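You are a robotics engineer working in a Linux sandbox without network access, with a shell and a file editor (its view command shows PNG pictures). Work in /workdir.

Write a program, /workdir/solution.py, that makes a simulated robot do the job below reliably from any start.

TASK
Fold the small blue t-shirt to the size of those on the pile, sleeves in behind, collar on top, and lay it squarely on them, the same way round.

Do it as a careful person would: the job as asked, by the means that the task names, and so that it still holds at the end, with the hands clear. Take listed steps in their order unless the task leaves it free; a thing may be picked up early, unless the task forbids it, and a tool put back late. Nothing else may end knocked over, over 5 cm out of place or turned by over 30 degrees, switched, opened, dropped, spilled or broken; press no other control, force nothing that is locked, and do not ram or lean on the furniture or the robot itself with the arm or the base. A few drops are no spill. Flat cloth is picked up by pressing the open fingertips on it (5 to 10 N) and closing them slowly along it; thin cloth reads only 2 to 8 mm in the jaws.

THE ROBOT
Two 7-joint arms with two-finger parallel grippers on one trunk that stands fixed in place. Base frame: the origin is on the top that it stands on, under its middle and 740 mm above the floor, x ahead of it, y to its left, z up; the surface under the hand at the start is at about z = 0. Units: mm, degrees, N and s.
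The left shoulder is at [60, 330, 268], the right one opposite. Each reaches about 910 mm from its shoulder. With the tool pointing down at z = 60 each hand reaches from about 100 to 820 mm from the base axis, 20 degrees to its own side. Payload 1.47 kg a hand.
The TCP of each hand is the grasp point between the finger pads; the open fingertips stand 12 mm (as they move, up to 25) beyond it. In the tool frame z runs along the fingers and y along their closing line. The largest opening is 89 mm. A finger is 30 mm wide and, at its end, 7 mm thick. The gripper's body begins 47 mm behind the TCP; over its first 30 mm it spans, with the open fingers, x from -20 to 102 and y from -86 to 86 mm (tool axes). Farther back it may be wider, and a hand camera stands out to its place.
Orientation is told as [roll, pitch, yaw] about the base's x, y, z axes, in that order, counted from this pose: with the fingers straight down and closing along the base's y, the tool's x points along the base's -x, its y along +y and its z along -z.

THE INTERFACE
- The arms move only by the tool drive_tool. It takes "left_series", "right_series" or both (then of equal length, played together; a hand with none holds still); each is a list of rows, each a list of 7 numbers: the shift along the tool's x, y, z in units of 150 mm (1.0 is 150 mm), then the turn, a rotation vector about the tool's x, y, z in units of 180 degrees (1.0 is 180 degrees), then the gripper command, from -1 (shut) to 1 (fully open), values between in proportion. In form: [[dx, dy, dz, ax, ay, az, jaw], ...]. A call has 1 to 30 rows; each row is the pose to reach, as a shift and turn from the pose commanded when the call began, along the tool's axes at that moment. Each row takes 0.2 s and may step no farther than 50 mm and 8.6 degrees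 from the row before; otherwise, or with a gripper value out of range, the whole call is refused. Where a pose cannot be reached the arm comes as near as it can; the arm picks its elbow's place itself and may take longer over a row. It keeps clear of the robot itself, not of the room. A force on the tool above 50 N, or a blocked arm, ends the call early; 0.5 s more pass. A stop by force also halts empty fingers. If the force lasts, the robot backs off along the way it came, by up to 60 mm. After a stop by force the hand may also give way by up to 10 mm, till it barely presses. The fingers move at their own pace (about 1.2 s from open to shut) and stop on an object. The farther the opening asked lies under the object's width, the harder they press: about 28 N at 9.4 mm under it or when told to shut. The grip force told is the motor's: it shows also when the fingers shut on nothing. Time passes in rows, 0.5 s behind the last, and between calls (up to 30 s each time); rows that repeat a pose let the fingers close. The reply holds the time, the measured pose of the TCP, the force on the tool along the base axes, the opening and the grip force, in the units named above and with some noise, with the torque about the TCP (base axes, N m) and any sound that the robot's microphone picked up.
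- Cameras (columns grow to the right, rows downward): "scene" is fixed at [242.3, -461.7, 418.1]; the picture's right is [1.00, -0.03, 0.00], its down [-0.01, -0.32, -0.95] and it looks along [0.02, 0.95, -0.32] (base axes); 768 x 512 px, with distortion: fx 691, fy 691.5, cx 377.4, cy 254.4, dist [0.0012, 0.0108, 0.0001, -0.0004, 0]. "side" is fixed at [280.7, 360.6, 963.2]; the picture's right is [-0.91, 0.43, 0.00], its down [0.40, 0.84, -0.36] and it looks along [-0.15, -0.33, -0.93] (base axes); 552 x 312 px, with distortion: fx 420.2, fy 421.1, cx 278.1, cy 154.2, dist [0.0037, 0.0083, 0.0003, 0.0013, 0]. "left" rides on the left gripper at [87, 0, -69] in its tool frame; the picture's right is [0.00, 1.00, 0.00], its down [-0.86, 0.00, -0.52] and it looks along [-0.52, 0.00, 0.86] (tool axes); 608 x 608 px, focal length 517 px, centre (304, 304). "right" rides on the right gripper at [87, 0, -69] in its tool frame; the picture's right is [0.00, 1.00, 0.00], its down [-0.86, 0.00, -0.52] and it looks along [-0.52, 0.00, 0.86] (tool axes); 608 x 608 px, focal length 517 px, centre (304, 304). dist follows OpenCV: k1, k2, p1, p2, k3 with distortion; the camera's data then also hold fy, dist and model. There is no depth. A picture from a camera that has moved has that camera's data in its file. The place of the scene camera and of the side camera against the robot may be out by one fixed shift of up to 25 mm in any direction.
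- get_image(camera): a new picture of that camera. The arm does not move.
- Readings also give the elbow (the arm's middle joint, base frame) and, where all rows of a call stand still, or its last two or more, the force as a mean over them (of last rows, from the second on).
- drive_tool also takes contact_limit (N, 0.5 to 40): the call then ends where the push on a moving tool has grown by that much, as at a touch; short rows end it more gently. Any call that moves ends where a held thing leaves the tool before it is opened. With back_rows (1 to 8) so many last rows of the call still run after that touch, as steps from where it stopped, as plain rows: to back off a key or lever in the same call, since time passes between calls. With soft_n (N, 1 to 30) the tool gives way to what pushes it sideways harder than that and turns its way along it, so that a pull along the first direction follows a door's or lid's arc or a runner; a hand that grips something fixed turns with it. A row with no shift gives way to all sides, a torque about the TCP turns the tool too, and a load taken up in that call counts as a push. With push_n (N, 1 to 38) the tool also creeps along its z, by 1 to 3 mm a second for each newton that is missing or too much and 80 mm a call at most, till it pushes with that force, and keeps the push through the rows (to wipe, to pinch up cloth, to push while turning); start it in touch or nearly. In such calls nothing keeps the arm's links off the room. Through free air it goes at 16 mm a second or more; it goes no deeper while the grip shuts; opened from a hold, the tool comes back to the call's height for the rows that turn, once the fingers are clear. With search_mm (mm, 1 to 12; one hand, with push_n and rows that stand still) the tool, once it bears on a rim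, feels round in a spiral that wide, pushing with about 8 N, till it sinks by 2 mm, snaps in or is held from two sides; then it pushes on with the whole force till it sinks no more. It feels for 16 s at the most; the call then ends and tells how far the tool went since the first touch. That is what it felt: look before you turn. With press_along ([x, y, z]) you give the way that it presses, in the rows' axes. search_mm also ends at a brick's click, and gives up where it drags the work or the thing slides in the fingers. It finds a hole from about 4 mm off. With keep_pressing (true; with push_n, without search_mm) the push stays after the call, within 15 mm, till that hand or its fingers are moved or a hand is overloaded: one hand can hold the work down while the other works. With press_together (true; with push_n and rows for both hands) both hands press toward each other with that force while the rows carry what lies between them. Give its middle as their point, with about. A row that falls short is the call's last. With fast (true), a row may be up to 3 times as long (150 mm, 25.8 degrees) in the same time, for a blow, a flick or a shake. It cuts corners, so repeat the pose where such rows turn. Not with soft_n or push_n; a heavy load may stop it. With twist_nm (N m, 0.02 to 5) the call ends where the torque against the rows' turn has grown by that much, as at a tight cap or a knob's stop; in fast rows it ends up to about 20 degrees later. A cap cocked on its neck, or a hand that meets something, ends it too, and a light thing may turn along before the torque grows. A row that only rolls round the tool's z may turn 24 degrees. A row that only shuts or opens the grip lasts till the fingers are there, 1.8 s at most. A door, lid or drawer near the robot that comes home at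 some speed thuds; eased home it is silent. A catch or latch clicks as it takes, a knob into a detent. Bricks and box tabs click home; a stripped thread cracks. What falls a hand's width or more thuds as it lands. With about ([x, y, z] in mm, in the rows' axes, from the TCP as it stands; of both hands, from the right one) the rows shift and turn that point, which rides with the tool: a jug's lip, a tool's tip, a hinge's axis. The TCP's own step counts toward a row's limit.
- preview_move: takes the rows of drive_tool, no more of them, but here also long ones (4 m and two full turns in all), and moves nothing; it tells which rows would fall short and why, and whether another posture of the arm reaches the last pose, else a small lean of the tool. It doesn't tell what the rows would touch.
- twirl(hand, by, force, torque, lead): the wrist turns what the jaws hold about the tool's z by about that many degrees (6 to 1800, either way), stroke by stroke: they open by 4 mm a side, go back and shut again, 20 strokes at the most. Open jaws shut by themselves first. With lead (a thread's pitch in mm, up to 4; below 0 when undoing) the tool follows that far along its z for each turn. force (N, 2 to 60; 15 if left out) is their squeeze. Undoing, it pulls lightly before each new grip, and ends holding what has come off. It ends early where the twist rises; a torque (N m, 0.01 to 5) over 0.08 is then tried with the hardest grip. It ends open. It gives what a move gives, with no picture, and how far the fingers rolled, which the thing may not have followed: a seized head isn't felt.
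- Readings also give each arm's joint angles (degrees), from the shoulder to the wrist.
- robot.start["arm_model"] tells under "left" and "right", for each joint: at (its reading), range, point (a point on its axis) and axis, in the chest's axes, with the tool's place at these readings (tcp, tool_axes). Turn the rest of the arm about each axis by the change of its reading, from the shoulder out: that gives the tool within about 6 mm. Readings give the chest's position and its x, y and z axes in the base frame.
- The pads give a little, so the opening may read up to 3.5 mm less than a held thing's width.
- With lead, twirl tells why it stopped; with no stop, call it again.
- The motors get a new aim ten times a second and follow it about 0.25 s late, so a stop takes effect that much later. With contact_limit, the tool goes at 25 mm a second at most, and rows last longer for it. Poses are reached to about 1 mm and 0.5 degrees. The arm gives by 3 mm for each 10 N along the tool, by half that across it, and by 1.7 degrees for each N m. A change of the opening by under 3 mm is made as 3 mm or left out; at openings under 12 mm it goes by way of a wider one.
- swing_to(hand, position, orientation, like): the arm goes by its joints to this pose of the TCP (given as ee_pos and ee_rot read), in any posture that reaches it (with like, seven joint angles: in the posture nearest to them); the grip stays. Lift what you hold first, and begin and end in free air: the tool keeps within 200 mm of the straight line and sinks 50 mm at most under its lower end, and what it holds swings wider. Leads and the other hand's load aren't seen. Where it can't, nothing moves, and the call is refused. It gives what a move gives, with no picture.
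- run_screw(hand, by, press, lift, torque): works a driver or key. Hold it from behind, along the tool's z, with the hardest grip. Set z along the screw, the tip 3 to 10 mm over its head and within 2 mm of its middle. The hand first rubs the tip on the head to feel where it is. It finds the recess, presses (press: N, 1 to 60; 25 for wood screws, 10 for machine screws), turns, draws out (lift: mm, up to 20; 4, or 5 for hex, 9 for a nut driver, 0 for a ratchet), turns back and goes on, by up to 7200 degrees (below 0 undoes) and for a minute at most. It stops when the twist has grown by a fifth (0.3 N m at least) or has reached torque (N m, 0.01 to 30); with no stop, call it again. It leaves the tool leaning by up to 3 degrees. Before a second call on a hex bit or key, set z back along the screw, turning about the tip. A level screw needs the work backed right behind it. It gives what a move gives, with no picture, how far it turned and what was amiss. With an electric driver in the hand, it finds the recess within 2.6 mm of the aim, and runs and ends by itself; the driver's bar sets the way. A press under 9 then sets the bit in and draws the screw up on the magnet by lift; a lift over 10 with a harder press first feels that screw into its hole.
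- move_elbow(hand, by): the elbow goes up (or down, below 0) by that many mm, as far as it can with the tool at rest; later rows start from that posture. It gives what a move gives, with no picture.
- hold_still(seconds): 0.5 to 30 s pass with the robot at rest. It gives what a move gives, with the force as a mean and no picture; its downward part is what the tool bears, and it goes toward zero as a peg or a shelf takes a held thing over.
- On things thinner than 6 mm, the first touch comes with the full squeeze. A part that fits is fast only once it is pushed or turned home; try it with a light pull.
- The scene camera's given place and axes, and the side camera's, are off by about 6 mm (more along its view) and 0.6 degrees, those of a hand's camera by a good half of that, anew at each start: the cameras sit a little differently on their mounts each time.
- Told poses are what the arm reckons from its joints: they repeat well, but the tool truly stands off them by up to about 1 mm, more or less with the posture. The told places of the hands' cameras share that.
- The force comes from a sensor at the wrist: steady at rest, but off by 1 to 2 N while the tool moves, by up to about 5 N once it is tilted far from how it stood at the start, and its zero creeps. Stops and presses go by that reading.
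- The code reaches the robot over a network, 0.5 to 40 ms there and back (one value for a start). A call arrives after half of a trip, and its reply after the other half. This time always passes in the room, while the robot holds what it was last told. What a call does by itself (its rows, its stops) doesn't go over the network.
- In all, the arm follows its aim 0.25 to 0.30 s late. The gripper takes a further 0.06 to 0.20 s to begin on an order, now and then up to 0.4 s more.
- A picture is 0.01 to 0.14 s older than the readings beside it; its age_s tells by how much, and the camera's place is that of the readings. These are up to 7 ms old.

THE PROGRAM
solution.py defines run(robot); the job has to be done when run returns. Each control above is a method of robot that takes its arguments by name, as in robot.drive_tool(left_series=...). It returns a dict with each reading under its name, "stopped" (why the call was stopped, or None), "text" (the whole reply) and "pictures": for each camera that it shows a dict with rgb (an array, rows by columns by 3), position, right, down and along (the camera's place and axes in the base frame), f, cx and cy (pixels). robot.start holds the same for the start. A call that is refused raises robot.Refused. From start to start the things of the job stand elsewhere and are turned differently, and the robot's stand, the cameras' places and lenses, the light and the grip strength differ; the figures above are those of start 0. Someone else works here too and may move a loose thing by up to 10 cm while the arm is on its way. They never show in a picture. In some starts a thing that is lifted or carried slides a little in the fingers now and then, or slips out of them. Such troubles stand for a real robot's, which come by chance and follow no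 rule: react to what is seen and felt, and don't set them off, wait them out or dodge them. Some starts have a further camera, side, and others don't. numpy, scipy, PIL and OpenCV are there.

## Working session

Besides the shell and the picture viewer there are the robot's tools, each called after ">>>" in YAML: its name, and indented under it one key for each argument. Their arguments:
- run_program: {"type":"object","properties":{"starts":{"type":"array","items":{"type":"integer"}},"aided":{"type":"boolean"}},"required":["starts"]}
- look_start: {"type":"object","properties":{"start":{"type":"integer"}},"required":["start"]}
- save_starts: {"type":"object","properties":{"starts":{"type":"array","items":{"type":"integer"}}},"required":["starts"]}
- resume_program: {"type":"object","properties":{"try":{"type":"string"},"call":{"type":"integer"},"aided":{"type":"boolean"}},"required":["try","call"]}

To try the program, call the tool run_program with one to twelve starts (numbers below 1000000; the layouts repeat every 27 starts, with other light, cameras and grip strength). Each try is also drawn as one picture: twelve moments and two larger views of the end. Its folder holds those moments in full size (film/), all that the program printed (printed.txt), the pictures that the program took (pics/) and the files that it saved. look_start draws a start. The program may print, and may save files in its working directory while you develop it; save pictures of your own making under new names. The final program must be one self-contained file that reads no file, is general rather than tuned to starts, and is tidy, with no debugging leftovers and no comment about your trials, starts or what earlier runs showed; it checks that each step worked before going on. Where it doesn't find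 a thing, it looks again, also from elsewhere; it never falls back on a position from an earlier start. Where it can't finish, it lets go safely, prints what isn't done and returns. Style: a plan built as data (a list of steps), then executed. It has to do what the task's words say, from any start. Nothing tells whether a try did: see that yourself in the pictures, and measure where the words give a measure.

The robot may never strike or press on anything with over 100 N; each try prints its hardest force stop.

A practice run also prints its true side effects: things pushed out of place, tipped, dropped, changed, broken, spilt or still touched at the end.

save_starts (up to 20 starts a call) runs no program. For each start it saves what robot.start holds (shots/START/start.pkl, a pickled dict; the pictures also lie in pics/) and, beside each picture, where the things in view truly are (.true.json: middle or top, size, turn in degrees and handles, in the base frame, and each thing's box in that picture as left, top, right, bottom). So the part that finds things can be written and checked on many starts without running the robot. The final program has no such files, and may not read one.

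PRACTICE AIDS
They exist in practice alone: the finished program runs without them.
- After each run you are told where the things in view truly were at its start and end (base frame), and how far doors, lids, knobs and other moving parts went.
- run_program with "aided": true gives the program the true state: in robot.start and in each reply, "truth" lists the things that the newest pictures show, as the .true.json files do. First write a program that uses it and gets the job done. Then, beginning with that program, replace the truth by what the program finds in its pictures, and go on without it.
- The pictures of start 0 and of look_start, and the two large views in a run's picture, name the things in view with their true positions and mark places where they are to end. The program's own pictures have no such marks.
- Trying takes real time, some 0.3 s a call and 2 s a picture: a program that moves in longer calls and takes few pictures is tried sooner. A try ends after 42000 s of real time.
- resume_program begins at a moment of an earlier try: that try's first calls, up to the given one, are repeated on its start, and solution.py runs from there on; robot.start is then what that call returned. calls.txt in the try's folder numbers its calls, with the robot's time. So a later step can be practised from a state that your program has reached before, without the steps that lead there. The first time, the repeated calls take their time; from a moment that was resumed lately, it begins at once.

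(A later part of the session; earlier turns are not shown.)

```bash
cd /workdir && cat top.py plan.py
```

```text
# The table is mapped in square cells; rows run along x and columns along y.

CELL = 2.0
GRID_ORIGIN = np.array([-100.0, -900.0])
GRID_SHAPE = (500, 900)


def cells(xy):
    """Map pixels (column, row) of places on the table."""
    return ((np.asarray(xy, float) - GRID_ORIGIN) / CELL)[..., ::-1]


def places(pixels):
    return np.asarray(pixels, float)[..., ::-1] * CELL + GRID_ORIGIN


GRID = places(np.dstack(np.indices(GRID_SHAPE)[::-1]))


def sample(grid, xy):
    where = np.moveaxis(cells(xy)[..., ::-1], -1, 0)
    return ndimage.map_coordinates(grid, where.reshape(2, -1), order=1, mode="nearest").reshape(where.shape[1:])


def filled(polygon):
    mask = np.zeros(GRID_SHAPE, np.uint8)
    cv2.fillPoly(mask, [np.round(cells(polygon) * 8).astype(np.int32)], 1, shift=3)
    return mask.astype(bool)


def depth_in(mask):
    """Distance to the mask's edge, below zero outside of it."""
    inside, outside = (cv2.distanceTransform(m.astype(np.uint8), cv2.DIST_L2, 5) for m in (mask, ~mask))
    return np.where(mask, inside - 0.5, 0.5 - outside) * CELL


def patches(mask, least):
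    """The connected parts of at least that area, largest first."""
    labels, _ = ndimage.label(mask)
    areas = np.bincount(labels.ravel())[1:] * CELL ** 2
    return [labels == i + 1 for i in np.argsort(-areas) if areas[i] >= least]


class View:
    """A picture as a map of the plane at height z."""

    def __init__(self, picture, z):
        self.picture = picture
        self.eye = np.asarray(picture["position"], float)
        uv = np.clip(project(picture, np.dstack([GRID, np.full(GRID_SHAPE, z)])), -50, 700).astype(np.float32)
        clear = cv2.erode((~FINGERS).astype(np.uint8), disc(2), borderValue=0)
        self.rgb = cv2.remap(picture["rgb"], uv, None, cv2.INTER_LINEAR, borderMode=cv2.BORDER_REPLICATE)
        self.seen = cv2.remap(clear, uv, None, cv2.INTER_NEAREST).astype(bool)
        blue, self.bright = blueness(self.rgb, 0.6)
        wood = blue[self.seen & (blue < -0.08)]
        self.blue = blue - (np.median(wood) if len(wood) else -0.25)
        self.cloth = self.find_cloth()

    def find_cloth(self):
        bluish = (self.blue > 0.25) & (self.bright > 8) & self.seen
        labels, count = ndimage.label(cv2.morphologyEx(bluish.astype(np.uint8), cv2.MORPH_OPEN, disc(1)))
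        index = np.arange(count + 1)
        dyed = ndimage.sum(self.blue > 0.37, labels, index) > np.maximum(150, 0.4 * np.bincount(labels.ravel()))
        dyed[0] = False
        return ndimage.binary_fill_holes(dyed[labels])

    def logo(self, patch):
        """Where the pale print shows on a patch of cloth."""
        inner = depth_in(patch) > 5
        if not inner.any():
            return inner
        pale = (self.bright > 1.3 * np.median(self.bright[patch])) & (self.blue < 0.7 * np.median(self.blue[patch]))
        return cv2.morphologyEx((inner & pale).astype(np.uint8), cv2.MORPH_OPEN, disc(1)).astype(bool)

    def whole(self, patch):
        return not (cv2.dilate(patch.astype(np.uint8), disc(2)).astype(bool) & ~self.seen).any()

    def edges(self):
        shade = np.log(cv2.GaussianBlur(self.rgb.astype(np.float32), (0, 0), 1.3) + 10)
        slope = np.hypot(*np.gradient(shade, axis=(0, 1))).max(2)
        return slope > 0.06


def outline(mask, spacing=3.0):
    """Evenly spaced points round the largest patch, counter-clockwise."""
    contours = cv2.findContours(mask.astype(np.uint8), cv2.RETR_EXTERNAL, cv2.CHAIN_APPROX_NONE)[0]
    contour = places(max(contours, key=cv2.contourArea)[:, 0])
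    return resample(ndimage.gaussian_filter1d(contour, 1.0, axis=0, mode="wrap"), spacing)


def resample(polygon, spacing):
    if cv2.contourArea(polygon.astype(np.float32), oriented=True) < 0:
        polygon = polygon[::-1]
    ring = np.vstack([polygon, polygon[:1]])
    run = np.r_[0, np.cumsum(np.linalg.norm(np.diff(ring, axis=0), axis=1))]
    at = np.linspace(0, run[-1], int(run[-1] / spacing), endpoint=False)
    return np.stack([np.interp(at, run, ring[:, 0]), np.interp(at, run, ring[:, 1])], 1)


def tips(ring, arm=11, widest=135):
    """The outline's outward corners, sharpest first: (place, inward direction, angle)."""
    a, b = np.roll(ring, arm, 0) - ring, np.roll(ring, -arm, 0) - ring
    angle = np.degrees(np.arctan2(b[:, 0] * a[:, 1] - b[:, 1] * a[:, 0], (a * b).sum(1))) % 360
    sharp = (angle == ndimage.minimum_filter1d(angle, 2 * arm - 3, mode="wrap")) & (angle < widest)
    found = [(ring[i], unit(unit(a[i]) + unit(b[i])), angle[i]) for i in np.flatnonzero(sharp)]
    return sorted(found, key=lambda tip: tip[2])


def merged(views, layers):
    """Takes each cell from the view that sees it most squarely."""
    distance = [np.where(v.seen, np.linalg.norm(GRID - v.eye[:2], axis=2), 1e6) for v in views]
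    return np.choose(np.argmin(distance, axis=0), layers) & (np.min(distance, axis=0) < 1e6)


def bare_top(views, cloth):
    """The table top that lies open round the cloth, and under it."""
    blocked = merged(views, [v.edges() for v in views]) | ~np.any([v.seen for v in views], axis=0)
    blocked &= depth_in(np.any([v.cloth for v in views], axis=0)) < -35
    wide = depth_in(~blocked) > 30
    labels, _ = ndimage.label(wide)
    return depth_in(labels == np.bincount(labels[cloth & wide]).argmax()) > -30


# An arm is a chain of balls: column, upper arm, forearm, wrist, gripper, camera and fingers.

COLUMN = np.array([[0.0, 0.0, -210.0], [0.0, 0.0, -110.0], [0.0, 0.0, 0.0]])
HAND_BALLS = np.array([[0, 0, -247], [0, 0, -170], [0, 0, -100], [0, 40, -60], [0, -40, -60], [80, 0, -75], [0, 0, 0]], float)
RADII = np.array([62, 55, 72, 65, 65, 65, 55, 50, 52, 48, 45, 45, 30, 30, 28, 22], float)
MAST = np.array([[0.0, 0.0, 40.0], [0.0, 0.0, 110.0], [-40.0, 0.0, 250.0], [-60.0, 0.0, 400.0]])
TRUNK = np.vstack([BASES["left"] + COLUMN, BASES["right"] + COLUMN, MAST])
TRUNK_RADII = np.array([78, 72, 72] * 2 + [55] * 4, float)
FINGERTIP = 24.0
AMPLE = 25.0
PARTED, BRUSH = 30.0, 36.0
LEANS = np.vstack([[0, 0]] + [size * toward(np.arange(0, 360, 45)) for size in (13, 27, 42)])
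MORE_LEANS = np.vstack([[0, 0]] + [size * toward(np.arange(0, 360, 30)) for size in (10, 20, 31, 43, 55, 67)])


def arm_balls(hand, poses):
    """Middles of the balls, and the distance from the shoulder to the wrist."""
    axes, shoulder = axes_of(poses), BASES[hand]
    lower = poses[..., None, :3] + HAND_BALLS @ np.swapaxes(axes, -1, -2)
    z, reach = axes[..., 2], lower[..., 0, :] - shoulder
    reach = reach - 76 * unit(reach - z * (reach * z).sum(-1, keepdims=True))
    span, line = norm(reach), unit(reach)
    along = np.clip((span ** 2 + 298 ** 2 - 351 ** 2) / (2 * span + 1e-6), -297, 297)[..., None]
    elbow = along * line + np.sqrt(298 ** 2 - along ** 2) * unit([0, 0, 1] - line * line[..., 2:])
    links = [elbow * t for t in (0.35, 0.7, 1)] + [elbow + (reach - elbow) * t for t in (0.33, 0.66, 1)]
    column = np.broadcast_to(COLUMN, lower.shape[:-2] + COLUMN.shape)
    return np.concatenate([shoulder + column, shoulder + np.stack(links, -2), lower], -2), span


def gap(a, a_radii, b, b_radii):
    squared = (a * a).sum(-1)[..., None] + (b * b).sum(-1)[..., None, :] - 2 * a @ np.swapaxes(b, -1, -2)
    return (np.sqrt(np.maximum(squared, 0)) - a_radii[:, None] - b_radii).min((-1, -2))


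def shared(*paths):
    """The ways of sharing one or two paths out to the hands."""
    return [dict(zip(hands, paths)) for hands in permutations(HANDS, len(paths))]


class Room:
    """Where the table top is free, and how well the arms fit over it."""

    def __init__(self, top, pile, pile_height):
        rows = np.flatnonzero(top.sum(1) > 100)
        self.wall = GRID[rows[-1], 0, 0] + 10
        self.free = depth_in(top & ~pile)
        self.off_pile, self.pile_height = -depth_in(pile), pile_height
        self.clear_of_tall = depth_in(top | (GRID[..., 0] < self.wall - 170)) + 10

    def ease(self, hand, poses):
        """Room to spare for one arm, in mm, and its balls."""
        balls, span = arm_balls(hand, poses)
        lower, radii = balls[..., 8:, :], RADII[8:]
        xy, z = lower[..., :2], lower[..., 2]
        things = [np.maximum(sample(self.free, xy) + 8, z - 55), np.maximum(sample(self.clear_of_tall, xy), z - 220),
                  self.wall - 10 - lower[..., 0], np.maximum(sample(self.off_pile, xy), z - self.pile_height) - 6]
        limits = [636 - span, span - 140, 3 * (np.min(things, axis=0) - radii).min(-1), 3 * (z - radii - 15)[..., :-1].min(-1),
                  gap(lower, radii, TRUNK, TRUNK_RADII)]
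        return np.min(limits, axis=0), balls

    def ease_of_both(self, poses):
        (left, left_balls), (right, right_balls) = (self.ease(hand, poses[hand]) for hand in HANDS)
        return np.minimum(np.minimum(left, right), gap(left_balls, RADII, right_balls, RADII))

    def ease_along(self, paths):
        """The least room to spare on the way through these poses."""
        poses = {h: np.vstack([np.linspace(a, b, 8) for a, b in zip(path, path[1:])]) for h, path in paths.items()}
        return (self.ease_of_both(poses) if len(poses) == 2 else self.ease(*next(iter(poses.items())))[0]).min()

    def windings(self, hand, paths):
        """The spins that a hand may begin its path with, half a turn apart; the one that suits wrist and camera comes first."""
        path = np.array(paths[hand])
        out = bearing(hand, path)

        def trouble(spins):
            camera = path[:, :2] + 90 * toward(spins)
            crowded = max(150 - norm(camera[:, None] - TRUNK[[0, 3, 6], :2]).min(), camera[:, 0].max() + 60 - self.wall, 0)
            if len(paths) == 2:
                crowded += max(300 - norm(camera - np.array(paths[OTHER[hand]])[:, :2]).min(), 0) / 3
            return max(np.abs(spins - out).max() - 160, 0) + 0.3 * crowded + 0.02 * np.abs(spins - out).max()
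        either = [min((path[:, 3] + 360 * k + half for k in range(-2, 3)), key=trouble) for half in (0, 180)]
        return [spins[0] for spins in sorted(either, key=trouble)]

    def fit(self, paths, spins=None, pinch=True, leans=LEANS):
        """Turns paths of the fingertips into paths of the hands, leaned as far as they need to be.

        At a pinch, the first point, both fingers have to stand level. Returns the room to spare and the paths."""
        options, ease, balls, strain = {}, {}, {}, 0
        for hand, path in paths.items():
            path = np.array(path)
            first = spins[hand] if spins else self.windings(hand, paths)[0]
            wanted, out = path[:, 3] + 180 * np.round((first - path[0, 3]) / 180), bearing(hand, path)
            path[:, 3] = np.clip(wanted, out - 162, out + 162)
            strain = max(strain, np.abs(wanted - path[:, 3]).max())
            poses = np.repeat(path[:, None], len(leans), 1)
            poses[..., 4:6] += leans
            if pinch:
                poses[0, :, 4:6] = np.linspace(-30, 30, len(leans))[:, None] * toward(path[0, 3])
            axes = axes_of(poses)
            poses[..., :3] -= FINGERTIP * axes[..., 2]
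            poses[..., 2] += 15 * np.abs(axes[..., 2, 0]) + (7 + poses[..., 6] / 2) * np.abs(axes[..., 2, 1])
            options[hand] = poses
            ease[hand], balls[hand] = self.ease(hand, poses)
        cost = {h: 0.25 * norm(options[h][..., 4:6]) for h in paths}
        for hand in paths:
            cost[hand][0] *= 2 if pinch else 1
        if len(paths) == 2:
            spare = np.minimum(np.minimum(ease["left"][:, :, None], ease["right"][:, None]),
                               gap(balls["left"][:, :, None], RADII, balls["right"][:, None], RADII))
            merit = np.minimum(spare, AMPLE) - cost["left"][:, :, None] - cost["right"][:, None]
            picks = dict(zip(HANDS, np.divmod(merit.reshape(len(merit), -1).argmax(1), len(leans))))
        else:
            (hand,) = paths
            merit = np.minimum(ease[hand], AMPLE) - cost[hand]
            picks = {hand: merit.argmax(1)}
        fitted = {h: [poses[i] for poses, i in zip(options[h], picks[h])] for h in paths}
        worst = min(merit.reshape(len(merit), -1).max(1).min(), self.ease_along(fitted) + 8)
        crossing = max(r[1] - l[1] for l, r in zip(paths["left"], paths["right"])) if len(paths) == 2 else 0
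        return worst - max(strain - 10, 0) - 0.2 * max(crossing - 100, 0), fitted

    def best_fit(self, *paths):
        """Fits one or two fingertip paths to the hands that they suit better."""
        return max((self.fit(share) for share in shared(*paths)), key=lambda fitted: fitted[0])

    def ways(self, shares, leans=LEANS):
        """All fits of these shares of the work, with each hand turned either way round; the roomiest comes first."""
        ways = []
        for paths in shares:
            windings = {hand: self.windings(hand, paths) for hand in paths}
            for picks in product((0, 1), repeat=len(paths)):
                spare, fitted = self.fit(paths, {h: windings[h][pick] for h, pick in zip(paths, picks)}, leans=leans)
                ways.append((spare - 3 * sum(picks), fitted))
        return sorted(ways, key=lambda way: -way[0])

    def site(self, footprint, merit, angles):
        """The frame at which the footprint lies on free table and merit(frame) is best."""
        x, y = np.meshgrid(np.arange(120, 740, 30.0), np.arange(-420, 560, 30.0))
        middle = footprint.mean(0)
        frames, rough = [], []
        for angle in angles:
            spread = Frame((0, 0), angle).to_table(footprint - middle)
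            centres = np.c_[x.ravel(), y.ravel()]
            lying = np.minimum(sample(self.free, centres[:, None] + spread).min(1), AMPLE)
            far = np.max([norm(centres - BASES[hand][:2]) for hand in HANDS], axis=0)
            crowded = np.maximum(135 - norm((centres[:, None] + spread)[:, :, None] - TRUNK[[0, 3, 6], :2]).min((1, 2)), 0)
            rough.append(lying - 0.5 * crowded - 0.15 * np.abs(far - 480) - 0.25 * abs(wrap(angle - np.mean(angles))))
            frames.append(np.c_[centres, np.full(len(centres), angle)])
        frames, rough = np.vstack(frames), np.concatenate(rough)

        def framed(q):
            return Frame(q[:2] - Frame((0, 0), q[2]).to_table(middle), q[2])

        def worth(q):
            lying = min(sample(self.free, framed(q).to_table(footprint)).min() + 10, AMPLE)
            parts = np.r_[lying, merit(framed(q))]
            return parts.min() + 0.3 * parts.mean() - 0.004 * wrap(q[2] - np.mean(angles)) ** 2

        ranked, scatter = [], np.random.default_rng(0)
        for q in frames[np.argsort(-rough)[:1500]]:
            if len(ranked) < 60 and all(norm((q - seed) * [1, 1, 4]) > 55 for _, seed in ranked):
                ranked.append((worth(q), q))
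        for kept, trials, size in ((10, 12, 18), (4, 24, 11), (1, 40, 6)):
            ranked = sorted(ranked, key=lambda entry: -entry[0])[:kept]
            for i, _ in product(range(len(ranked)), range(trials)):
                if max(entry[0] for entry in ranked) < 26:
                    q = ranked[i][1] + size * scatter.normal(size=3) * [1, 1, 0.3]
                    ranked[i] = max(ranked[i], (worth(q), q), key=lambda entry: entry[0])
        return framed(ranked[0][1])


class Frame:
    """Axes on the table: u across a shirt, to the left, and v down from its collar, which points along angle."""

    def __init__(self, origin, angle):
        self.origin, self.angle = np.asarray(origin, float), float(angle)
        self.axes = np.array([toward(self.angle + 90), -toward(self.angle)])

    def to_table(self, uv):
        return self.origin + np.asarray(uv, float) @ self.axes

    def from_table(self, xy):
        return (np.asarray(xy, float) - self.origin) @ self.axes.T

    def turned_about(self, uv, angle):
        pivot = self.to_table(uv)
        return Frame(pivot + turned(self.origin - pivot, angle), self.angle + angle)

    def shifted(self, uv):
        return Frame(self.to_table(uv), self.angle)

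    def path(self, points, ridge, brush=BRUSH):
        """Fingertip path through (u, v, z) points; ridge is the way of the pinched fold, from the collar's.

        Letting go takes one more point: the parted fingers brush on over the edge that they held."""
        points = np.array(points, float)
        path = [pose(self.to_table(p[:2]), p[2], self.angle + ridge) for p in points]
        if brush:
            path[-1][6] = PARTED
            path.append(changed(path[-1], xy=path[-1][:2] + brush * unit(path[-1][:2] - path[-2][:2])))
        return path
```

```bash
cd /workdir && cat folds.py
```

```text
# The shirt lying flat, as (u, v) points from the middle of its collar round one side to the hem.

HALF_WIDTH, LENGTH = 155.0, 440.0
HALF_SHAPE = np.array([[0, 12], [22, 9], [41, 0], [58, 16], [145, 57], [245, 110], [194, 199], [HALF_WIDTH, 186], [HALF_WIDTH, LENGTH]])
SHAPE = np.vstack([HALF_SHAPE, HALF_SHAPE[:0:-1] * [-1, 1]])
FOOTPRINT = np.vstack([resample(SHAPE * [0.94, 1], 40), [(u, v) for u in (-70, 70) for v in (100, 220, 340)]])
CUFF = np.array([228.0, 140.0])
BITE = 28.0
JAWS = 42.0
INSET = BITE - JAWS / 2
LOOP = 13.0
TAPER = 10.0
SHOULDER = np.array([152.0, 60.0])
PRINT_DOWN = 143.0
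HEM_GRIP = 2 * HALF_WIDTH - 42
FOLD_BITE, FOLD_JAWS = 32.0, 50.0


class Lay:
    """Lays the hanging shirt out: both hands go down and back, so that it trails out flat on a site."""

    def __init__(self, site, by_hem=True):
        self.frame = site if by_hem else site.turned_about((0, LENGTH / 2), 180)
        self.hang = LENGTH - BITE - (0 if by_hem else 50)
        self.left = 1 if abs(wrap(self.frame.angle)) < 90 else -1

    def paths(self, width):
        course = ((-35, self.hang + 55), (-22, self.hang + 8), (0.5 * self.hang, 0.46 * self.hang), (self.hang - 12, 9))
        return {h: self.frame.path([(self.left * SIDE[h] * width / 2, v, z) for v, z in course], 90) for h in HANDS}

    def lift(self, left, right):
        """Lifts two grips, whose spins point into the cloth, to hang over the frame, each turned to face the other."""
        line, width = heading(left - right), norm((left - right)[:2])
        swing = wrap(self.frame.angle + 90 * self.left - 90) - wrap(line - 90)
        middle, above = (left + right)[:2] / 2, self.frame.to_table((0, 170))
        paths = {}
        for hand, grip in zip(HANDS, (left, right)):
            facing = wrap(line + 90 + 90 * SIDE[hand] - grip[3])
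            paths[hand] = [pose(middle + t * (above - middle) + SIDE[hand] * width / 2 * toward(line + t * swing), z,
                                grip[3] + t * (swing + facing)) for t, z in ((0, 0), (0.15, 120), (0.6, 290), (1, self.hang + 50))]
        return paths

    def ways(self, room, left, right):
        """Fits the lift and the lay together."""
        lift, lay = self.lift(left, right), self.paths(HEM_GRIP)
        return room.ways([{h: lift[h] + [changed(p, spin=lift[h][-1][3]) for p in lay[h]] for h in HANDS}])

    def held(self, edge):
        """Whether an edge lies where the hands let go."""
        return self.frame.from_table(np.mean(edge, axis=0))[1] > self.hang - 90


def cuff_path(frame, side, cuff):
    """Draws a sleeve out flat by its cuff, which lies at (u, v) with u counted outward."""
    bite = np.clip(cuff[0] - HALF_WIDTH - 2, 15, BITE)
    u, v, z = CUFF[0] - bite + VAR.get('out', 2), CUFF[1] - VAR.get('up', 14), VAR.get('cuffz', 14)
    course = [(cuff[0] - bite + JAWS / 2, cuff[1], 0), ((cuff[0] + u) / 2 - 4, (cuff[1] + v) / 2, z), (u - 4, v, z), (u, v, 12)]
    return frame.path(np.array(course) * [side, 1, 1], 0, brush=14)


def sleeve_path(frame, side, crease, cuff):
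    """Turns a sleeve over onto the back, about the line at crease."""
    reach, v = cuff[0] - BITE - crease, cuff[1]
    course = [(cuff[0] - INSET, v, 0), (crease + reach - 3, v, 0.3 * reach), (crease + 0.38 * reach, v, 0.86 * reach),
              (crease - 0.25 * reach, v, 0.76 * reach), (crease - reach + LOOP, v, 16)]
    return frame.path(np.array(course) * [side, 1, 1], 0)


def corner_path(frame, side, crease, corner):
    """Turns a corner of the hem over onto the back."""
    v = corner[1] - 20
    course = [(corner[0] - INSET, v, 0), (corner[0] - BITE, v, 18), (crease + 12, v, 42), (crease - 18, v, 38),
              (2 * (crease - VAR.get('taper', TAPER)) - (corner[0] - BITE) + LOOP, v, 14)]
    return frame.path(np.array(course) * [side, 1, 1], 0)


def hem_paths(frame, grips, crease):
    """The hands carry the hem, which they take at the (u, v) of grips, over to the shoulders."""
    paths = []
    for u, hem in grips:
        arm = hem - BITE - crease
        course = [(hem - INSET, 0), (crease + 0.8 * arm, 0.35 * arm), (crease + 0.25 * arm, 0.75 * arm),
                  (crease - 0.35 * arm, 0.65 * arm), (crease - arm + 2 * LOOP, 24)]
        paths.append(frame.path([(u, v, z) for v, z in course], 90))
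    return paths


def folding_merit(room, frame):
    """The room that the arms have for the three folds in this frame."""
    hem = hem_paths(frame, ((62, LENGTH), (-62, LENGTH)), 218)
    merits = [room.best_fit(*([path[0], path[2], path[5]] for path in hem))[0]]
    for side in (1, -1):
        paths = sleeve_path(frame, side, 92, CUFF)[::4], corner_path(frame, side, 92, (HALF_WIDTH, LENGTH))[::4]
        together = room.best_fit(*paths)[0]
        merits.append(together if together > 15 else max(together, min(room.best_fit(path)[0] for path in paths) - 15))
    return merits


def site_merit(room, frame):
    paths = {hand: path[::2] for hand, path in Lay(frame).paths(HEM_GRIP).items()}
    return [min(room.fit(paths, pinch=False)[0] + 8, AMPLE), *folding_merit(room, frame)]


class Packet:
    """The folded shirt on the table, in a frame that runs down its middle."""

    def __init__(self, patch, frame):
        profile = Profile(patch, frame)
        left, right = (np.median(profile.side(side, np.arange(60, 190, 10))) for side in (1, -1))
        self.frame, self.width = frame.shifted(((left - right) / 2, 0)), left + right
        self.length = np.median(profile.bottom((left - right) / 2 + np.arange(-60, 61, 10)))
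        self.grip = self.length - FOLD_BITE + FOLD_JAWS / 2
        self.half = self.width / 2 - 24
        self.fullness = patch.sum() * CELL ** 2 / (self.width * self.length)
        self.overhang = overhang(patch, self.frame, self.width, self.length)

    def corners(self, frame):
        return frame.to_table([(u * self.width / 2, v * self.length) for u in (-1, 1) for v in (0, 0.5, 1)])

    def turn(self, room, angle):
        """One hand draws the packet by the middle of its fold, round until its collar points about that way.

        Returns the fingertip's path and the frame in which it ends."""
        turns = []
        full = (angle - self.frame.angle) % 360
        pivot = (0, self.grip - 140)
        for turn, pull in product((full, full - 25, full - 335, full - 360), (0, 60, 120, 180)):
            drawn = self.frame.shifted((0, pull + 5))
            frames = [self.frame, self.frame.shifted((0, 5)), *(drawn.turned_about(pivot, a) for a in np.linspace(0, turn, 9))]
            path = [pose(f.to_table((0, self.grip)), 12 * (i > 0), f.angle + 90) for i, f in enumerate(frames)]
            path += frames[-1].path([(0, self.grip, 12), (0, self.grip + 30, 10)], 90)[1:]
            frames.append(frames[-1].shifted((0, 30)))
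            lying = min(sample(room.free, self.corners(f)).min() for f in frames[2:])
            taking = [frames[-1].path([(u, self.grip, 0), (u, 150, 150)], 90, brush=0) for u in (self.half, -self.half)]
            parts = [room.best_fit(path)[0], min(lying + 15, AMPLE), room.best_fit(*taking)[0]]
            merit = min(parts) + 0.3 * np.mean(parts) - 0.01 * (pull + abs(turn)) - 0.1 * abs(wrap(frames[-1].angle - angle))
            turns.append((merit, path, frames[-1]))
        return max(turns, key=lambda entry: entry[0])[1:]

    def transfer(self, pile, start):
        """Paths that hang the packet by the corners of its fold and trail it over the pile, from start at the collar's edge on."""
        z, hang = pile.height + 8, self.length - FOLD_BITE
        end = (pile.length + self.length) / 2 - FOLD_BITE
        swing = wrap(pile.frame.angle - self.frame.angle - 180)
        paths = {}
        for hand in HANDS:
            course = [(self.grip, 0), (0.8 * hang, 0.7 * hang), (0.7 * hang, z + hang + 50)]
            take = self.frame.path([(-SIDE[hand] * self.half, v, height) for v, height in course], 90, brush=0)
            course = [(start, z + hang + 45), (start + 12, z + hang - 20), (0.5 * hang, z + 0.62 * hang), (end, z + 20)]
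            give = pile.frame.path([(SIDE[hand] * self.half, v, height) for v, height in course], 90)
            paths[hand] = take + [changed(p, spin=take[0][3] + swing) for p in give]
        return paths


def overhang(patch, frame, width, length):
    """How far the patch stands out over a rectangle that has its collar at the frame."""
    return (np.abs(frame.from_table(outline(patch)) - (0, length / 2)) - (width / 2, length / 2)).max()


def edge_grips(patch, first, second):
    """Grips just inside of an edge's two corners, their spins pointing along it."""
    along, depth = unit(second - first), depth_in(patch)
    inward = turned(along, 90)
    grips = []
    for corner, way in ((first, along), (second, -along)):
        for offset in range(21, 50, 4):
            line = corner + offset * way + np.arange(-25, 40)[:, None] * inward
            edge = line[np.argmax(sample(depth, line) > 0)]
            if sample(depth, edge + BITE * inward) > 12:
                break
        grips.append(pose(edge + INSET * inward, 0, heading(way)))
    return grips


def straight_edges(ring):
    """Edges of the outline that could be the hem, likeliest first: (doubt, first end, second end)."""
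    index = cKDTree(ring).query([tip[0] for tip in tips(ring, widest=145)])[1]
    edges = []
    for first, last in permutations(index, 2):
        run = np.roll(ring, -first, 0)[:(last - first) % len(ring) + 1]
        length, along = norm(run[-1] - run[0]), unit(run[-1] - run[0])
        if not 250 < length < 350 or len(run) * 3 > 1.15 * length:
            continue
        s, off = ((run[6:-6] - run[0]) @ np.array([along, turned(along, 90)]).T).T
        curve = np.polyval(np.polyfit(s, off, 2), s)
        legs = ring[first - 22] - run[0], ring[(last + 22) % len(ring)] - run[-1]
        slants = [wrap(heading(leg) - heading(along) - 90) for leg in legs]
        doubt = abs(length - 2 * HALF_WIDTH + 8) / 16 + (off - curve).std() / 1.2 + np.ptp(curve) / 15 + np.abs(slants).sum() / 50
        edges.append((doubt, run[0], run[-1]))
    return sorted((edge for edge in edges if edge[0] < 5.5), key=lambda edge: edge[0])


def end_corners(ring, way):
    """The two corners at that end of the outline, counter-clockwise."""
    def merit(pair):
        (a, _, a_angle), (b, _, b_angle) = pair
        return (a + b) @ way / 2 - 0.5 * abs((b - a) @ turned(way, 90) - 2 * HALF_WIDTH + 15) - 0.15 * (a_angle + b_angle)
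    first, second = max(permutations(tips(ring, widest=150), 2), key=merit)
    return first[0], second[0]


def nearest_corners(ring, frame, corner):
    """The places of the outline next to a flat shirt's corner and its mirror image, counter-clockwise, and how far off they lie."""
    corners = frame.to_table([corner, corner * [-1, 1]])
    gaps, index = cKDTree(ring).query(corners if corner[1] > LENGTH / 2 else corners[::-1])
    return tuple(ring[index]), gaps.sum()


class Profile:
    """The edges of a patch of cloth in a shirt's frame."""

    ACROSS, DOWN = np.arange(-300, 301, 2.0), np.arange(-80, 541, 2.0)

    def __init__(self, patch, frame):
        self.frame = frame
        uv = np.dstack(np.meshgrid(self.ACROSS, self.DOWN))
        self.inside = sample(patch.astype(np.float32), frame.to_table(uv)) > 0.5

    def side(self, side, v):
        """How far out that side lies at these v."""
        return np.interp(v, self.DOWN, np.where(self.inside, side * self.ACROSS, -300).max(1) + 1)

    def cuff(self, side):
        """Where to take that side's cuff, a little below its upper corner, with u counted outward."""
        v = np.arange(50, 216, 2.0)
        out = self.side(side, v)
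        if out.max() < HALF_WIDTH + 22:
            return np.array([self.side(side, 130), 130])
        upper = v[np.argmax(np.where(out > HALF_WIDTH + 20, out - 0.6 * v, -np.inf))]
        return np.array([self.side(side, upper + 26), upper + 26])

    def top(self, u):
        return np.interp(u, self.ACROSS, np.where(self.inside, self.DOWN[:, None], 540).min(0) - 1)

    def bottom(self, u):
        return np.interp(u, self.ACROSS, np.where(self.inside, self.DOWN[:, None], -80).max(0) + 1)


def shoulder_line(u):
    return np.interp(np.abs(u), *HALF_SHAPE[:5].T)


def settled(patch, frame, sides, span=(230, 400)):
    """The frame that fits the collar and the straight sides; sides tells their u, or None where they are folded in."""
    depth = depth_in(patch)
    u, v = np.linspace(-80, 80, 21), np.linspace(*span, 12)
    collar = np.c_[u, shoulder_line(u)]
    free = [side for side, at in sides.items() if at is None]
    profile = Profile(patch, frame)

    def misfit(q):
        at = {**sides, **dict(zip(free, q[3:]))}
        points = np.vstack([collar] + [np.c_[side * (at[side] - (side in free) * TAPER * v / LENGTH), v] for side in at])
        moved = Frame(frame.origin + q[:2], frame.angle + q[2] / 4)
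        return sample(depth, moved.to_table(points))
    start = np.r_[0, 0, 0, [np.median(profile.side(side, v)) for side in free]]
    q = least_squares(misfit, start, loss="soft_l1", f_scale=3.0,
                      jac=lambda q: np.stack([misfit(q + e) - misfit(q - e) for e in np.eye(len(q))], 1) / 2).x
    return Frame(frame.origin + q[:2], frame.angle + q[2] / 4)


def best_match(patch):
    """The frame in which most of the patch's outline follows that of a flat shirt, and the share that does."""
    home = Frame((600, 0), 0)
    depth = depth_in(filled(home.to_table(SHAPE)))
    sleeves = filled(home.to_table([(-270, 50), (270, 50), (230, 225), (-230, 225)]))
    reward = np.exp(-(depth / 10) ** 2) - np.clip(-depth / 30 - 0.4, 0, 1) * np.where(sleeves, 0.3, 1.5)
    ring, middle = outline(patch, 10.0), GRID[patch].mean(0)
    middles = np.array(list(product(range(-84, 85, 12), range(140, 321, 12))))
    matches = []
    for angle in range(-180, 180, 4):
        scores = sample(reward, home.to_table(Frame(middle, angle).from_table(ring) + middles[:, None])).mean(1)
        matches.append((scores.max(), Frame(middle, angle).shifted(-middles[scores.argmax()])))
    share, frame = max(matches, key=lambda match: match[0])
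    return frame, share


def lying_open(patch, frame):
    """The frame, refined, and how far the patch is from a shirt spread out in it (1 is just fit to fold)."""
    frame = settled(patch, frame, {1: HALF_WIDTH, -1: HALF_WIDTH})
    profile = Profile(patch, frame)
    u, v = np.linspace(-80, 80, 21), np.linspace(240, 390, 16)
    sides = np.abs([profile.side(side, v) - HALF_WIDTH for side in (1, -1)])
    collar = np.abs(profile.top(u) - shoulder_line(u))
    hem = np.abs(profile.bottom(1.4 * u) - LENGTH)
    return frame, max(sides.mean() / 9, sides.max() / 25, collar.mean() / 9, hem.max() / 25)
```

```bash
cd /workdir && sed -n 1,270p job.py
```

```text
HIGH, CLOSE = 680.0, 480.0
TIGHT, TOO_TIGHT = -12.0, -24.0
TIME_LIMIT = 230.0


def backed(p, by):
    """The pose drawn back along the fingers."""
    return np.r_[p[:3] - by * axes_of(p)[:, 2], p[3:]]


class Pile:
    """A folded shirt's rectangle at the height of its top, with the frame at its collar."""

    def __init__(self, view, patch, height):
        self.height = height
        corners = cv2.boxPoints(cv2.minAreaRect(outline(patch).astype(np.float32))).astype(float)
        short, long = sorted((corners[1] - corners[0], corners[2] - corners[1]), key=norm)
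        self.width, self.length, self.middle = norm(short), norm(long), corners.mean(0)
        self.fullness = patch.sum() * CELL ** 2 / (self.width * self.length)
        logo = patches(ndimage.binary_fill_holes(cv2.morphologyEx(view.logo(patch).astype(np.uint8), cv2.MORPH_CLOSE, disc(4))), 1200)
        self.logo = GRID[logo[0]].mean(0) if logo else None
        if logo and long @ (self.logo - self.middle) > 0:
            long = -long
        self.frame = Frame(self.middle + long / 2, heading(long))

    def corners(self, margin=0.0):
        u, v = self.width / 2 + margin, self.length + margin
        return self.frame.to_table([(u, -margin), (u, v), (-u, v), (-u, -margin)])

    def shade(self, view):
        """The cells that the pile covers in a view of the table."""
        foot = self.corners(9)
        top = view.eye[:2] + (foot - view.eye[:2]) * view.eye[2] / (view.eye[2] - self.height)
        return filled(cv2.convexHull(np.vstack([foot, top]).astype(np.float32))[:, 0])


class Job:
    def __init__(self, robot):
        self.arms = Arms(robot)
        self.top = self.room = self.pile = self.frame = self.patch = self.packet = self.shirt_at = None
        self.seen_from = self.last_lay = self.way_back = None
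        self.face_up, self.print_shows, self.on_pile, self.stacked = True, False, False, False
        self.sites, self.misses = {}, 0

    # Moving

    def move(self, paths, **options):
        stopped = self.arms.go(paths, **options)
        if stopped:
            raise Setback(stopped)

    def route(self, goals):
        """The way for the empty hands to their goals, one after the other or by their own sides if they would meet."""
        at = dict(self.arms.at)
        goals = {**at, **goals}
        ahead = {h: changed(p, xy=(max(p[0], 360), p[1]), z=max(p[2], 330)) for h, p in at.items()}
        routes = [[goals], *([{**at, h: goals[h]}, goals] for h in HANDS), [PARKED, goals]]
        routes += [[{**at, h: PARKED[h]}, PARKED, goals] for h in HANDS] + [[PARKED, {**PARKED, h: goals[h]}, goals] for h in HANDS]
        routes += [[ahead, {**ahead, h: PARKED[h]}, PARKED, goals] for h in HANDS]

        def spare(route):
            stops = [at] + route
            poses = {h: np.vstack([np.linspace(a[h], b[h], 16)[1:-1] for a, b in zip(stops, stops[1:])]) for h in HANDS}
            return min(self.room.ease_of_both(poses).min(), 12) - 2 * len(route)
        tried = []
        for route in sorted(routes, key=spare, reverse=True):
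            paths = {h: [stop[h] for stop in route] for h in HANDS}
            tried.append((self.arms.shortfall(paths), paths))
            if tried[-1][0] == 0:
                break
        return min(tried, key=lambda entry: entry[0])[1]

    def travel(self, route):
        self.move(route, step=100, turn=22, fast=True)
        if max(norm(self.arms.position(h) - route[h][-1][:3]) for h in HANDS) > 15:
            raise Setback("the hands do not get where they should")

    def park(self):
        self.travel(self.route(PARKED))
        for hand in HANDS:
            self.arms.straighten(hand)

    def choose(self, ways, least=TOO_TIGHT):
        """The roomiest of the ways that the robot can follow: the route to its start and its paths, or None."""
        tried = []
        for spare, paths in ways:
            if spare < least or len(tried) == 4 or (tried and tried[-1][0] == 0):
                break
            above = {h: changed(backed(path[0], 20), z=path[0][2] + 110, opening=JAWS) for h, path in paths.items()}
            route = self.route({**PARKED, **above})
            short = self.arms.shortfall({h: route[h] + paths.get(h, [])[:-1] for h in HANDS})
            print('FIT', round(spare), short, {h: np.round([p[0], p[-1]]).astype(int).tolist() for h, p in paths.items()})
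            tried.append((short, route, paths))
        best = min(tried, key=lambda entry: entry[0], default=(np.inf,))
        if best[0] >= 14: print('NOWAY', round(ways[0][0]), best[0])
        return best[1:] if best[0] < 14 else None

    def pinch(self, way, jaws=JAWS, thickness=4.0, force=6.0):
        """Presses the parted fingertips on the cloth where the paths begin and shuts them along it; returns the rest of the paths."""
        if way is None:
            raise Setback("the arms have no room for the next move")
        route, paths = way
        jaws, force = jaws + 8 * min(self.misses, 2), min(force + self.misses, 9)
        self.travel(route)
        self.seen_from, self.way_back = None, [{h: changed(path[0], z=path[0][2] + 25) for h, path in paths.items()}]
        self.move({h: changed(backed(path[0], thickness + 7), opening=jaws) for h, path in paths.items()}, step=40)
        still = 4 + int(thickness // 20) * 8
        self.move({h: [self.arms.at[h]] * still + [changed(self.arms.at[h], opening=0)] for h in paths}, push_n=force)
        if not self.holding(paths):
            self.misses += 1
            raise Miss
        self.misses = 0
        return {h: path[1:] for h, path in paths.items()}

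    def holding(self, hands):
        return all(self.arms.opening(hand) >= 1.0 for hand in hands)

    def carry(self, paths, step):
        """Carries the cloth along the paths and remembers the way."""
        self.move({h: [changed(p, opening=0) for p in path] for h, path in paths.items()}, step=step)
        self.way_back += [dict(zip(paths, stop)) for stop in zip(*paths.values())]

    def draw_taut(self, widest):
        """Moves the hands apart until the cloth between them pulls; returns how far apart to keep the fingertips."""
        at = self.arms.at
        line = at["left"][:2] - at["right"][:2]
        slack = max(widest - norm(line), 10) / 2
        taut = self.arms.go({h: changed(at[h], xy=at[h][:2] + SIDE[h] * slack * unit(line)) for h in HANDS}, step=10, contact_limit=2.0)
        left, right = (at[h][:3] + FINGERTIP * axes_of(at[h])[:, 2] for h in HANDS)
        return norm(left - right) - (8 if taut else 0)

    def put_down(self, paths, step):
        """Carries the cloth along the paths, parts the fingers, brushes on and rises."""
        self.carry({h: path[:-1] for h, path in paths.items()}, step)
        self.way_back = None
        self.move({h: [path[-2], path[-1], changed(path[-1], z=path[-1][2] + 30), changed(path[-1], z=path[-1][2] + 110)]
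                   for h, path in paths.items()}, step=42)
        self.park()

    def let_go(self):
        """Takes what the hands hold back down to where they got it, opens them and parks them."""
        at, stops, self.way_back = self.arms.at, self.way_back, None
        if stops:
            self.arms.go({h: [changed(stop[h], opening=0) for stop in stops[::-1]] for h in stops[0]})
            self.arms.go({h: changed(at[h], opening=JAWS) for h in stops[0]})
        self.arms.go({h: changed(at[h], z=max(at[h][2] + 30, 200), opening=max(at[h][6], JAWS)) for h in HANDS})
        if self.room:
            self.park()

    # Looking

    def look(self, xy, height):
        """A picture from straight above, by the hand of that side."""
        hand = "left" if xy[1] > 40 else "right"
        nearest, farthest = (300, 480) if height > CLOSE else (200, 600)
        x = np.clip(xy[0], nearest, min(farthest, self.room.wall - 110))
        self.travel(self.route({**PARKED, hand: eye([x, xy[1], height], 0, 0)}))
        return self.arms.picture(hand)

    def look_at_whole(self, xy, z):
        """A close view that shows the whole patch of cloth next to xy."""
        for height in (CLOSE, CLOSE, HIGH):
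            view = View(self.look(xy, height), z)
            found = patches(view.cloth, 6000)
            if found:
                patch = min(found, key=lambda p: norm(GRID[p] - xy).min())
                middle = GRID[patch].mean(0)
                if view.whole(patch) and norm(middle - xy) < 45:
                    return view, patch
                xy = middle
        return None, None

    def find_shirt(self, height, z):
        """Looks for the shirt where it was last, then all over the table, until all of it has been seen."""
        if self.seen_from == height:
            return
        views, xy, asked = [], self.shirt_at, height
        elsewhere = [(380, 10), (380, 300), (380, -280)]
        for _ in range(7):
            views.append(View(self.look(xy, height), z))
            seen = np.any([v.seen for v in views], axis=0)
            found = patches(merged(views, [v.cloth & ~self.pile.shade(v) for v in views]), 9000)
            if not found and not elsewhere:
                break
            if not found:
                xy, height = elsewhere.pop(0), HIGH
                continue
            self.patch = ndimage.binary_fill_holes(found[0])
            self.shirt_at = GRID[self.patch].mean(0)
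            cut = (depth_in(self.patch) > -5) & ~seen
            if not cut.any() or len(views) > 3:
                self.print_shows = merged(views, [v.logo(self.patch & v.cloth) for v in views]).sum() * CELL ** 2 > 250
                self.seen_from = asked
                return
            xy, height = (GRID[cut].mean(0) + self.shirt_at) / 2, HIGH
        raise Setback("the shirt is not to be seen")

    def find_pile(self, xy):
        view, patch = self.look_at_whole(xy, self.pile.height if self.pile else 60.0)
        if view is None:
            return None
        pile = Pile(view, patch, self.pile.height if self.pile else 60.0)
        if pile.fullness < 0.85 or pile.logo is None:
            return None
        if self.pile:
            return pile
        aside = View(self.look(view.eye[:2] + [0, 110 if view.eye[1] < -150 or view.eye[1] > 40 else -110], CLOSE), 60.0)
        again = [Pile(aside, p, 60.0).logo for p in patches(aside.cloth, 6000)]
        shifts = [logo - pile.logo for logo in again if logo is not None and norm(logo - pile.logo) < 25]
        base = aside.eye[:2] - view.eye[:2]
        height = view.eye[2] - (view.eye[2] - 60.0) / (1 - shifts[0] @ base / (base @ base)) if shifts else 60.0
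        view = View(view.picture, height)
        return Pile(view, min(patches(view.cloth, 6000), key=lambda p: norm(GRID[p] - pile.middle).min()), height)

    def find_packet(self):
        self.shirt_at = self.frame.to_table((0, 112))
        self.find_shirt(CLOSE, 12.0)
        middle, _, angle = cv2.minAreaRect(outline(self.patch).astype(np.float32))
        frame = Frame(middle, self.frame.angle + wrap(4 * (angle - self.frame.angle)) / 4).shifted((0, -110))
        self.packet = packet = Packet(self.patch, settled(self.patch, frame, {1: None, -1: None}, (60, 190)))
        self.frame = packet.frame
        self.report(); print('PACKET', packet.width, packet.length, round(packet.fullness, 2), round(packet.overhang, 1))
        wider, longer = packet.width - self.pile.width, packet.length - self.pile.length
        if not (-22 < wider < 28 and -20 < longer < 30) or packet.fullness < 0.85 or packet.overhang > 22:
            raise Setback("the folded shirt is out of shape")

    def report(self):
        p = Profile(self.patch, self.frame); v = np.array([50, 100, 150, 200, 260, 320, 380, 420]); u = np.arange(-80, 81, 20)
        print('FRAME', self.frame.origin, round(self.frame.angle, 1), 'L', p.side(1, v), 'R', p.side(-1, v), 'top', p.top(u), 'bottom', p.bottom(u))

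    # Spreading out

    def site(self, angle):
        """The best place for folding with the collar pointing about that way."""
        if angle not in self.sites:
            self.sites[angle] = site = self.room.site(FOOTPRINT, lambda f: site_merit(self.room, f), angle + np.arange(-60, 61, 15))
            print('SITE', site.origin, site.angle, np.array(site_merit(self.room, site)))
        return self.sites[angle]

    def edges_to_lift(self, ring, match):
        """The edges that the shirt may be lifted by, the most promising first, each with whether it is the hem."""
        def held(edge):
            return self.last_lay is not None and self.last_lay.held(edge)
        edges = [((a, b), True) for _, a, b in straight_edges(ring)
                 if not held((a, b)) and (match is None or match.from_table((a + b) / 2)[1] > LENGTH - 70)][:1]
        if match:
            ends = [(*nearest_corners(ring, match, corner), is_hem) for corner, is_hem in ((HALF_SHAPE[-1], True), (SHOULDER, False))]
            edges += [(edge, is_hem) for edge, _, is_hem in sorted(ends, key=lambda end: end[1] + 90 * held(end[0]))]
        elif self.last_lay:
            edges.append((end_corners(ring, -self.last_lay.frame.axes[1]), True))
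        return [(edge, is_hem) for edge, is_hem in edges if norm(edge[0] - edge[1]) > 165]

    def lay_out_by_edge(self, edge, is_hem):
        """Takes the hem or the shoulders by their corners and lays the shirt out face down, or failing that face up."""
        grips = edge_grips(self.patch, *edge)
        wearers = grips[::-1] if self.face_up == is_hem else grips
        for angle, hands, face_up in ((0, wearers, False), (180, wearers[::-1], False), (0, wearers[::-1] if is_hem else wearers, True)):
            if hands[0][1] - hands[1][1] < -120:
                continue
            lay = Lay(self.site(angle), by_hem=is_hem or face_up)
            print('HEM' if is_hem else 'SHOULDERS', angle, face_up, *edge)
            way = self.choose(lay.ways(self.room, *hands))
            if way:
                self.lay_out(lay, self.pinch(way), 2 * HALF_WIDTH + (10 if is_hem else 60))
                self.face_up = face_up
                return True
        return False
```

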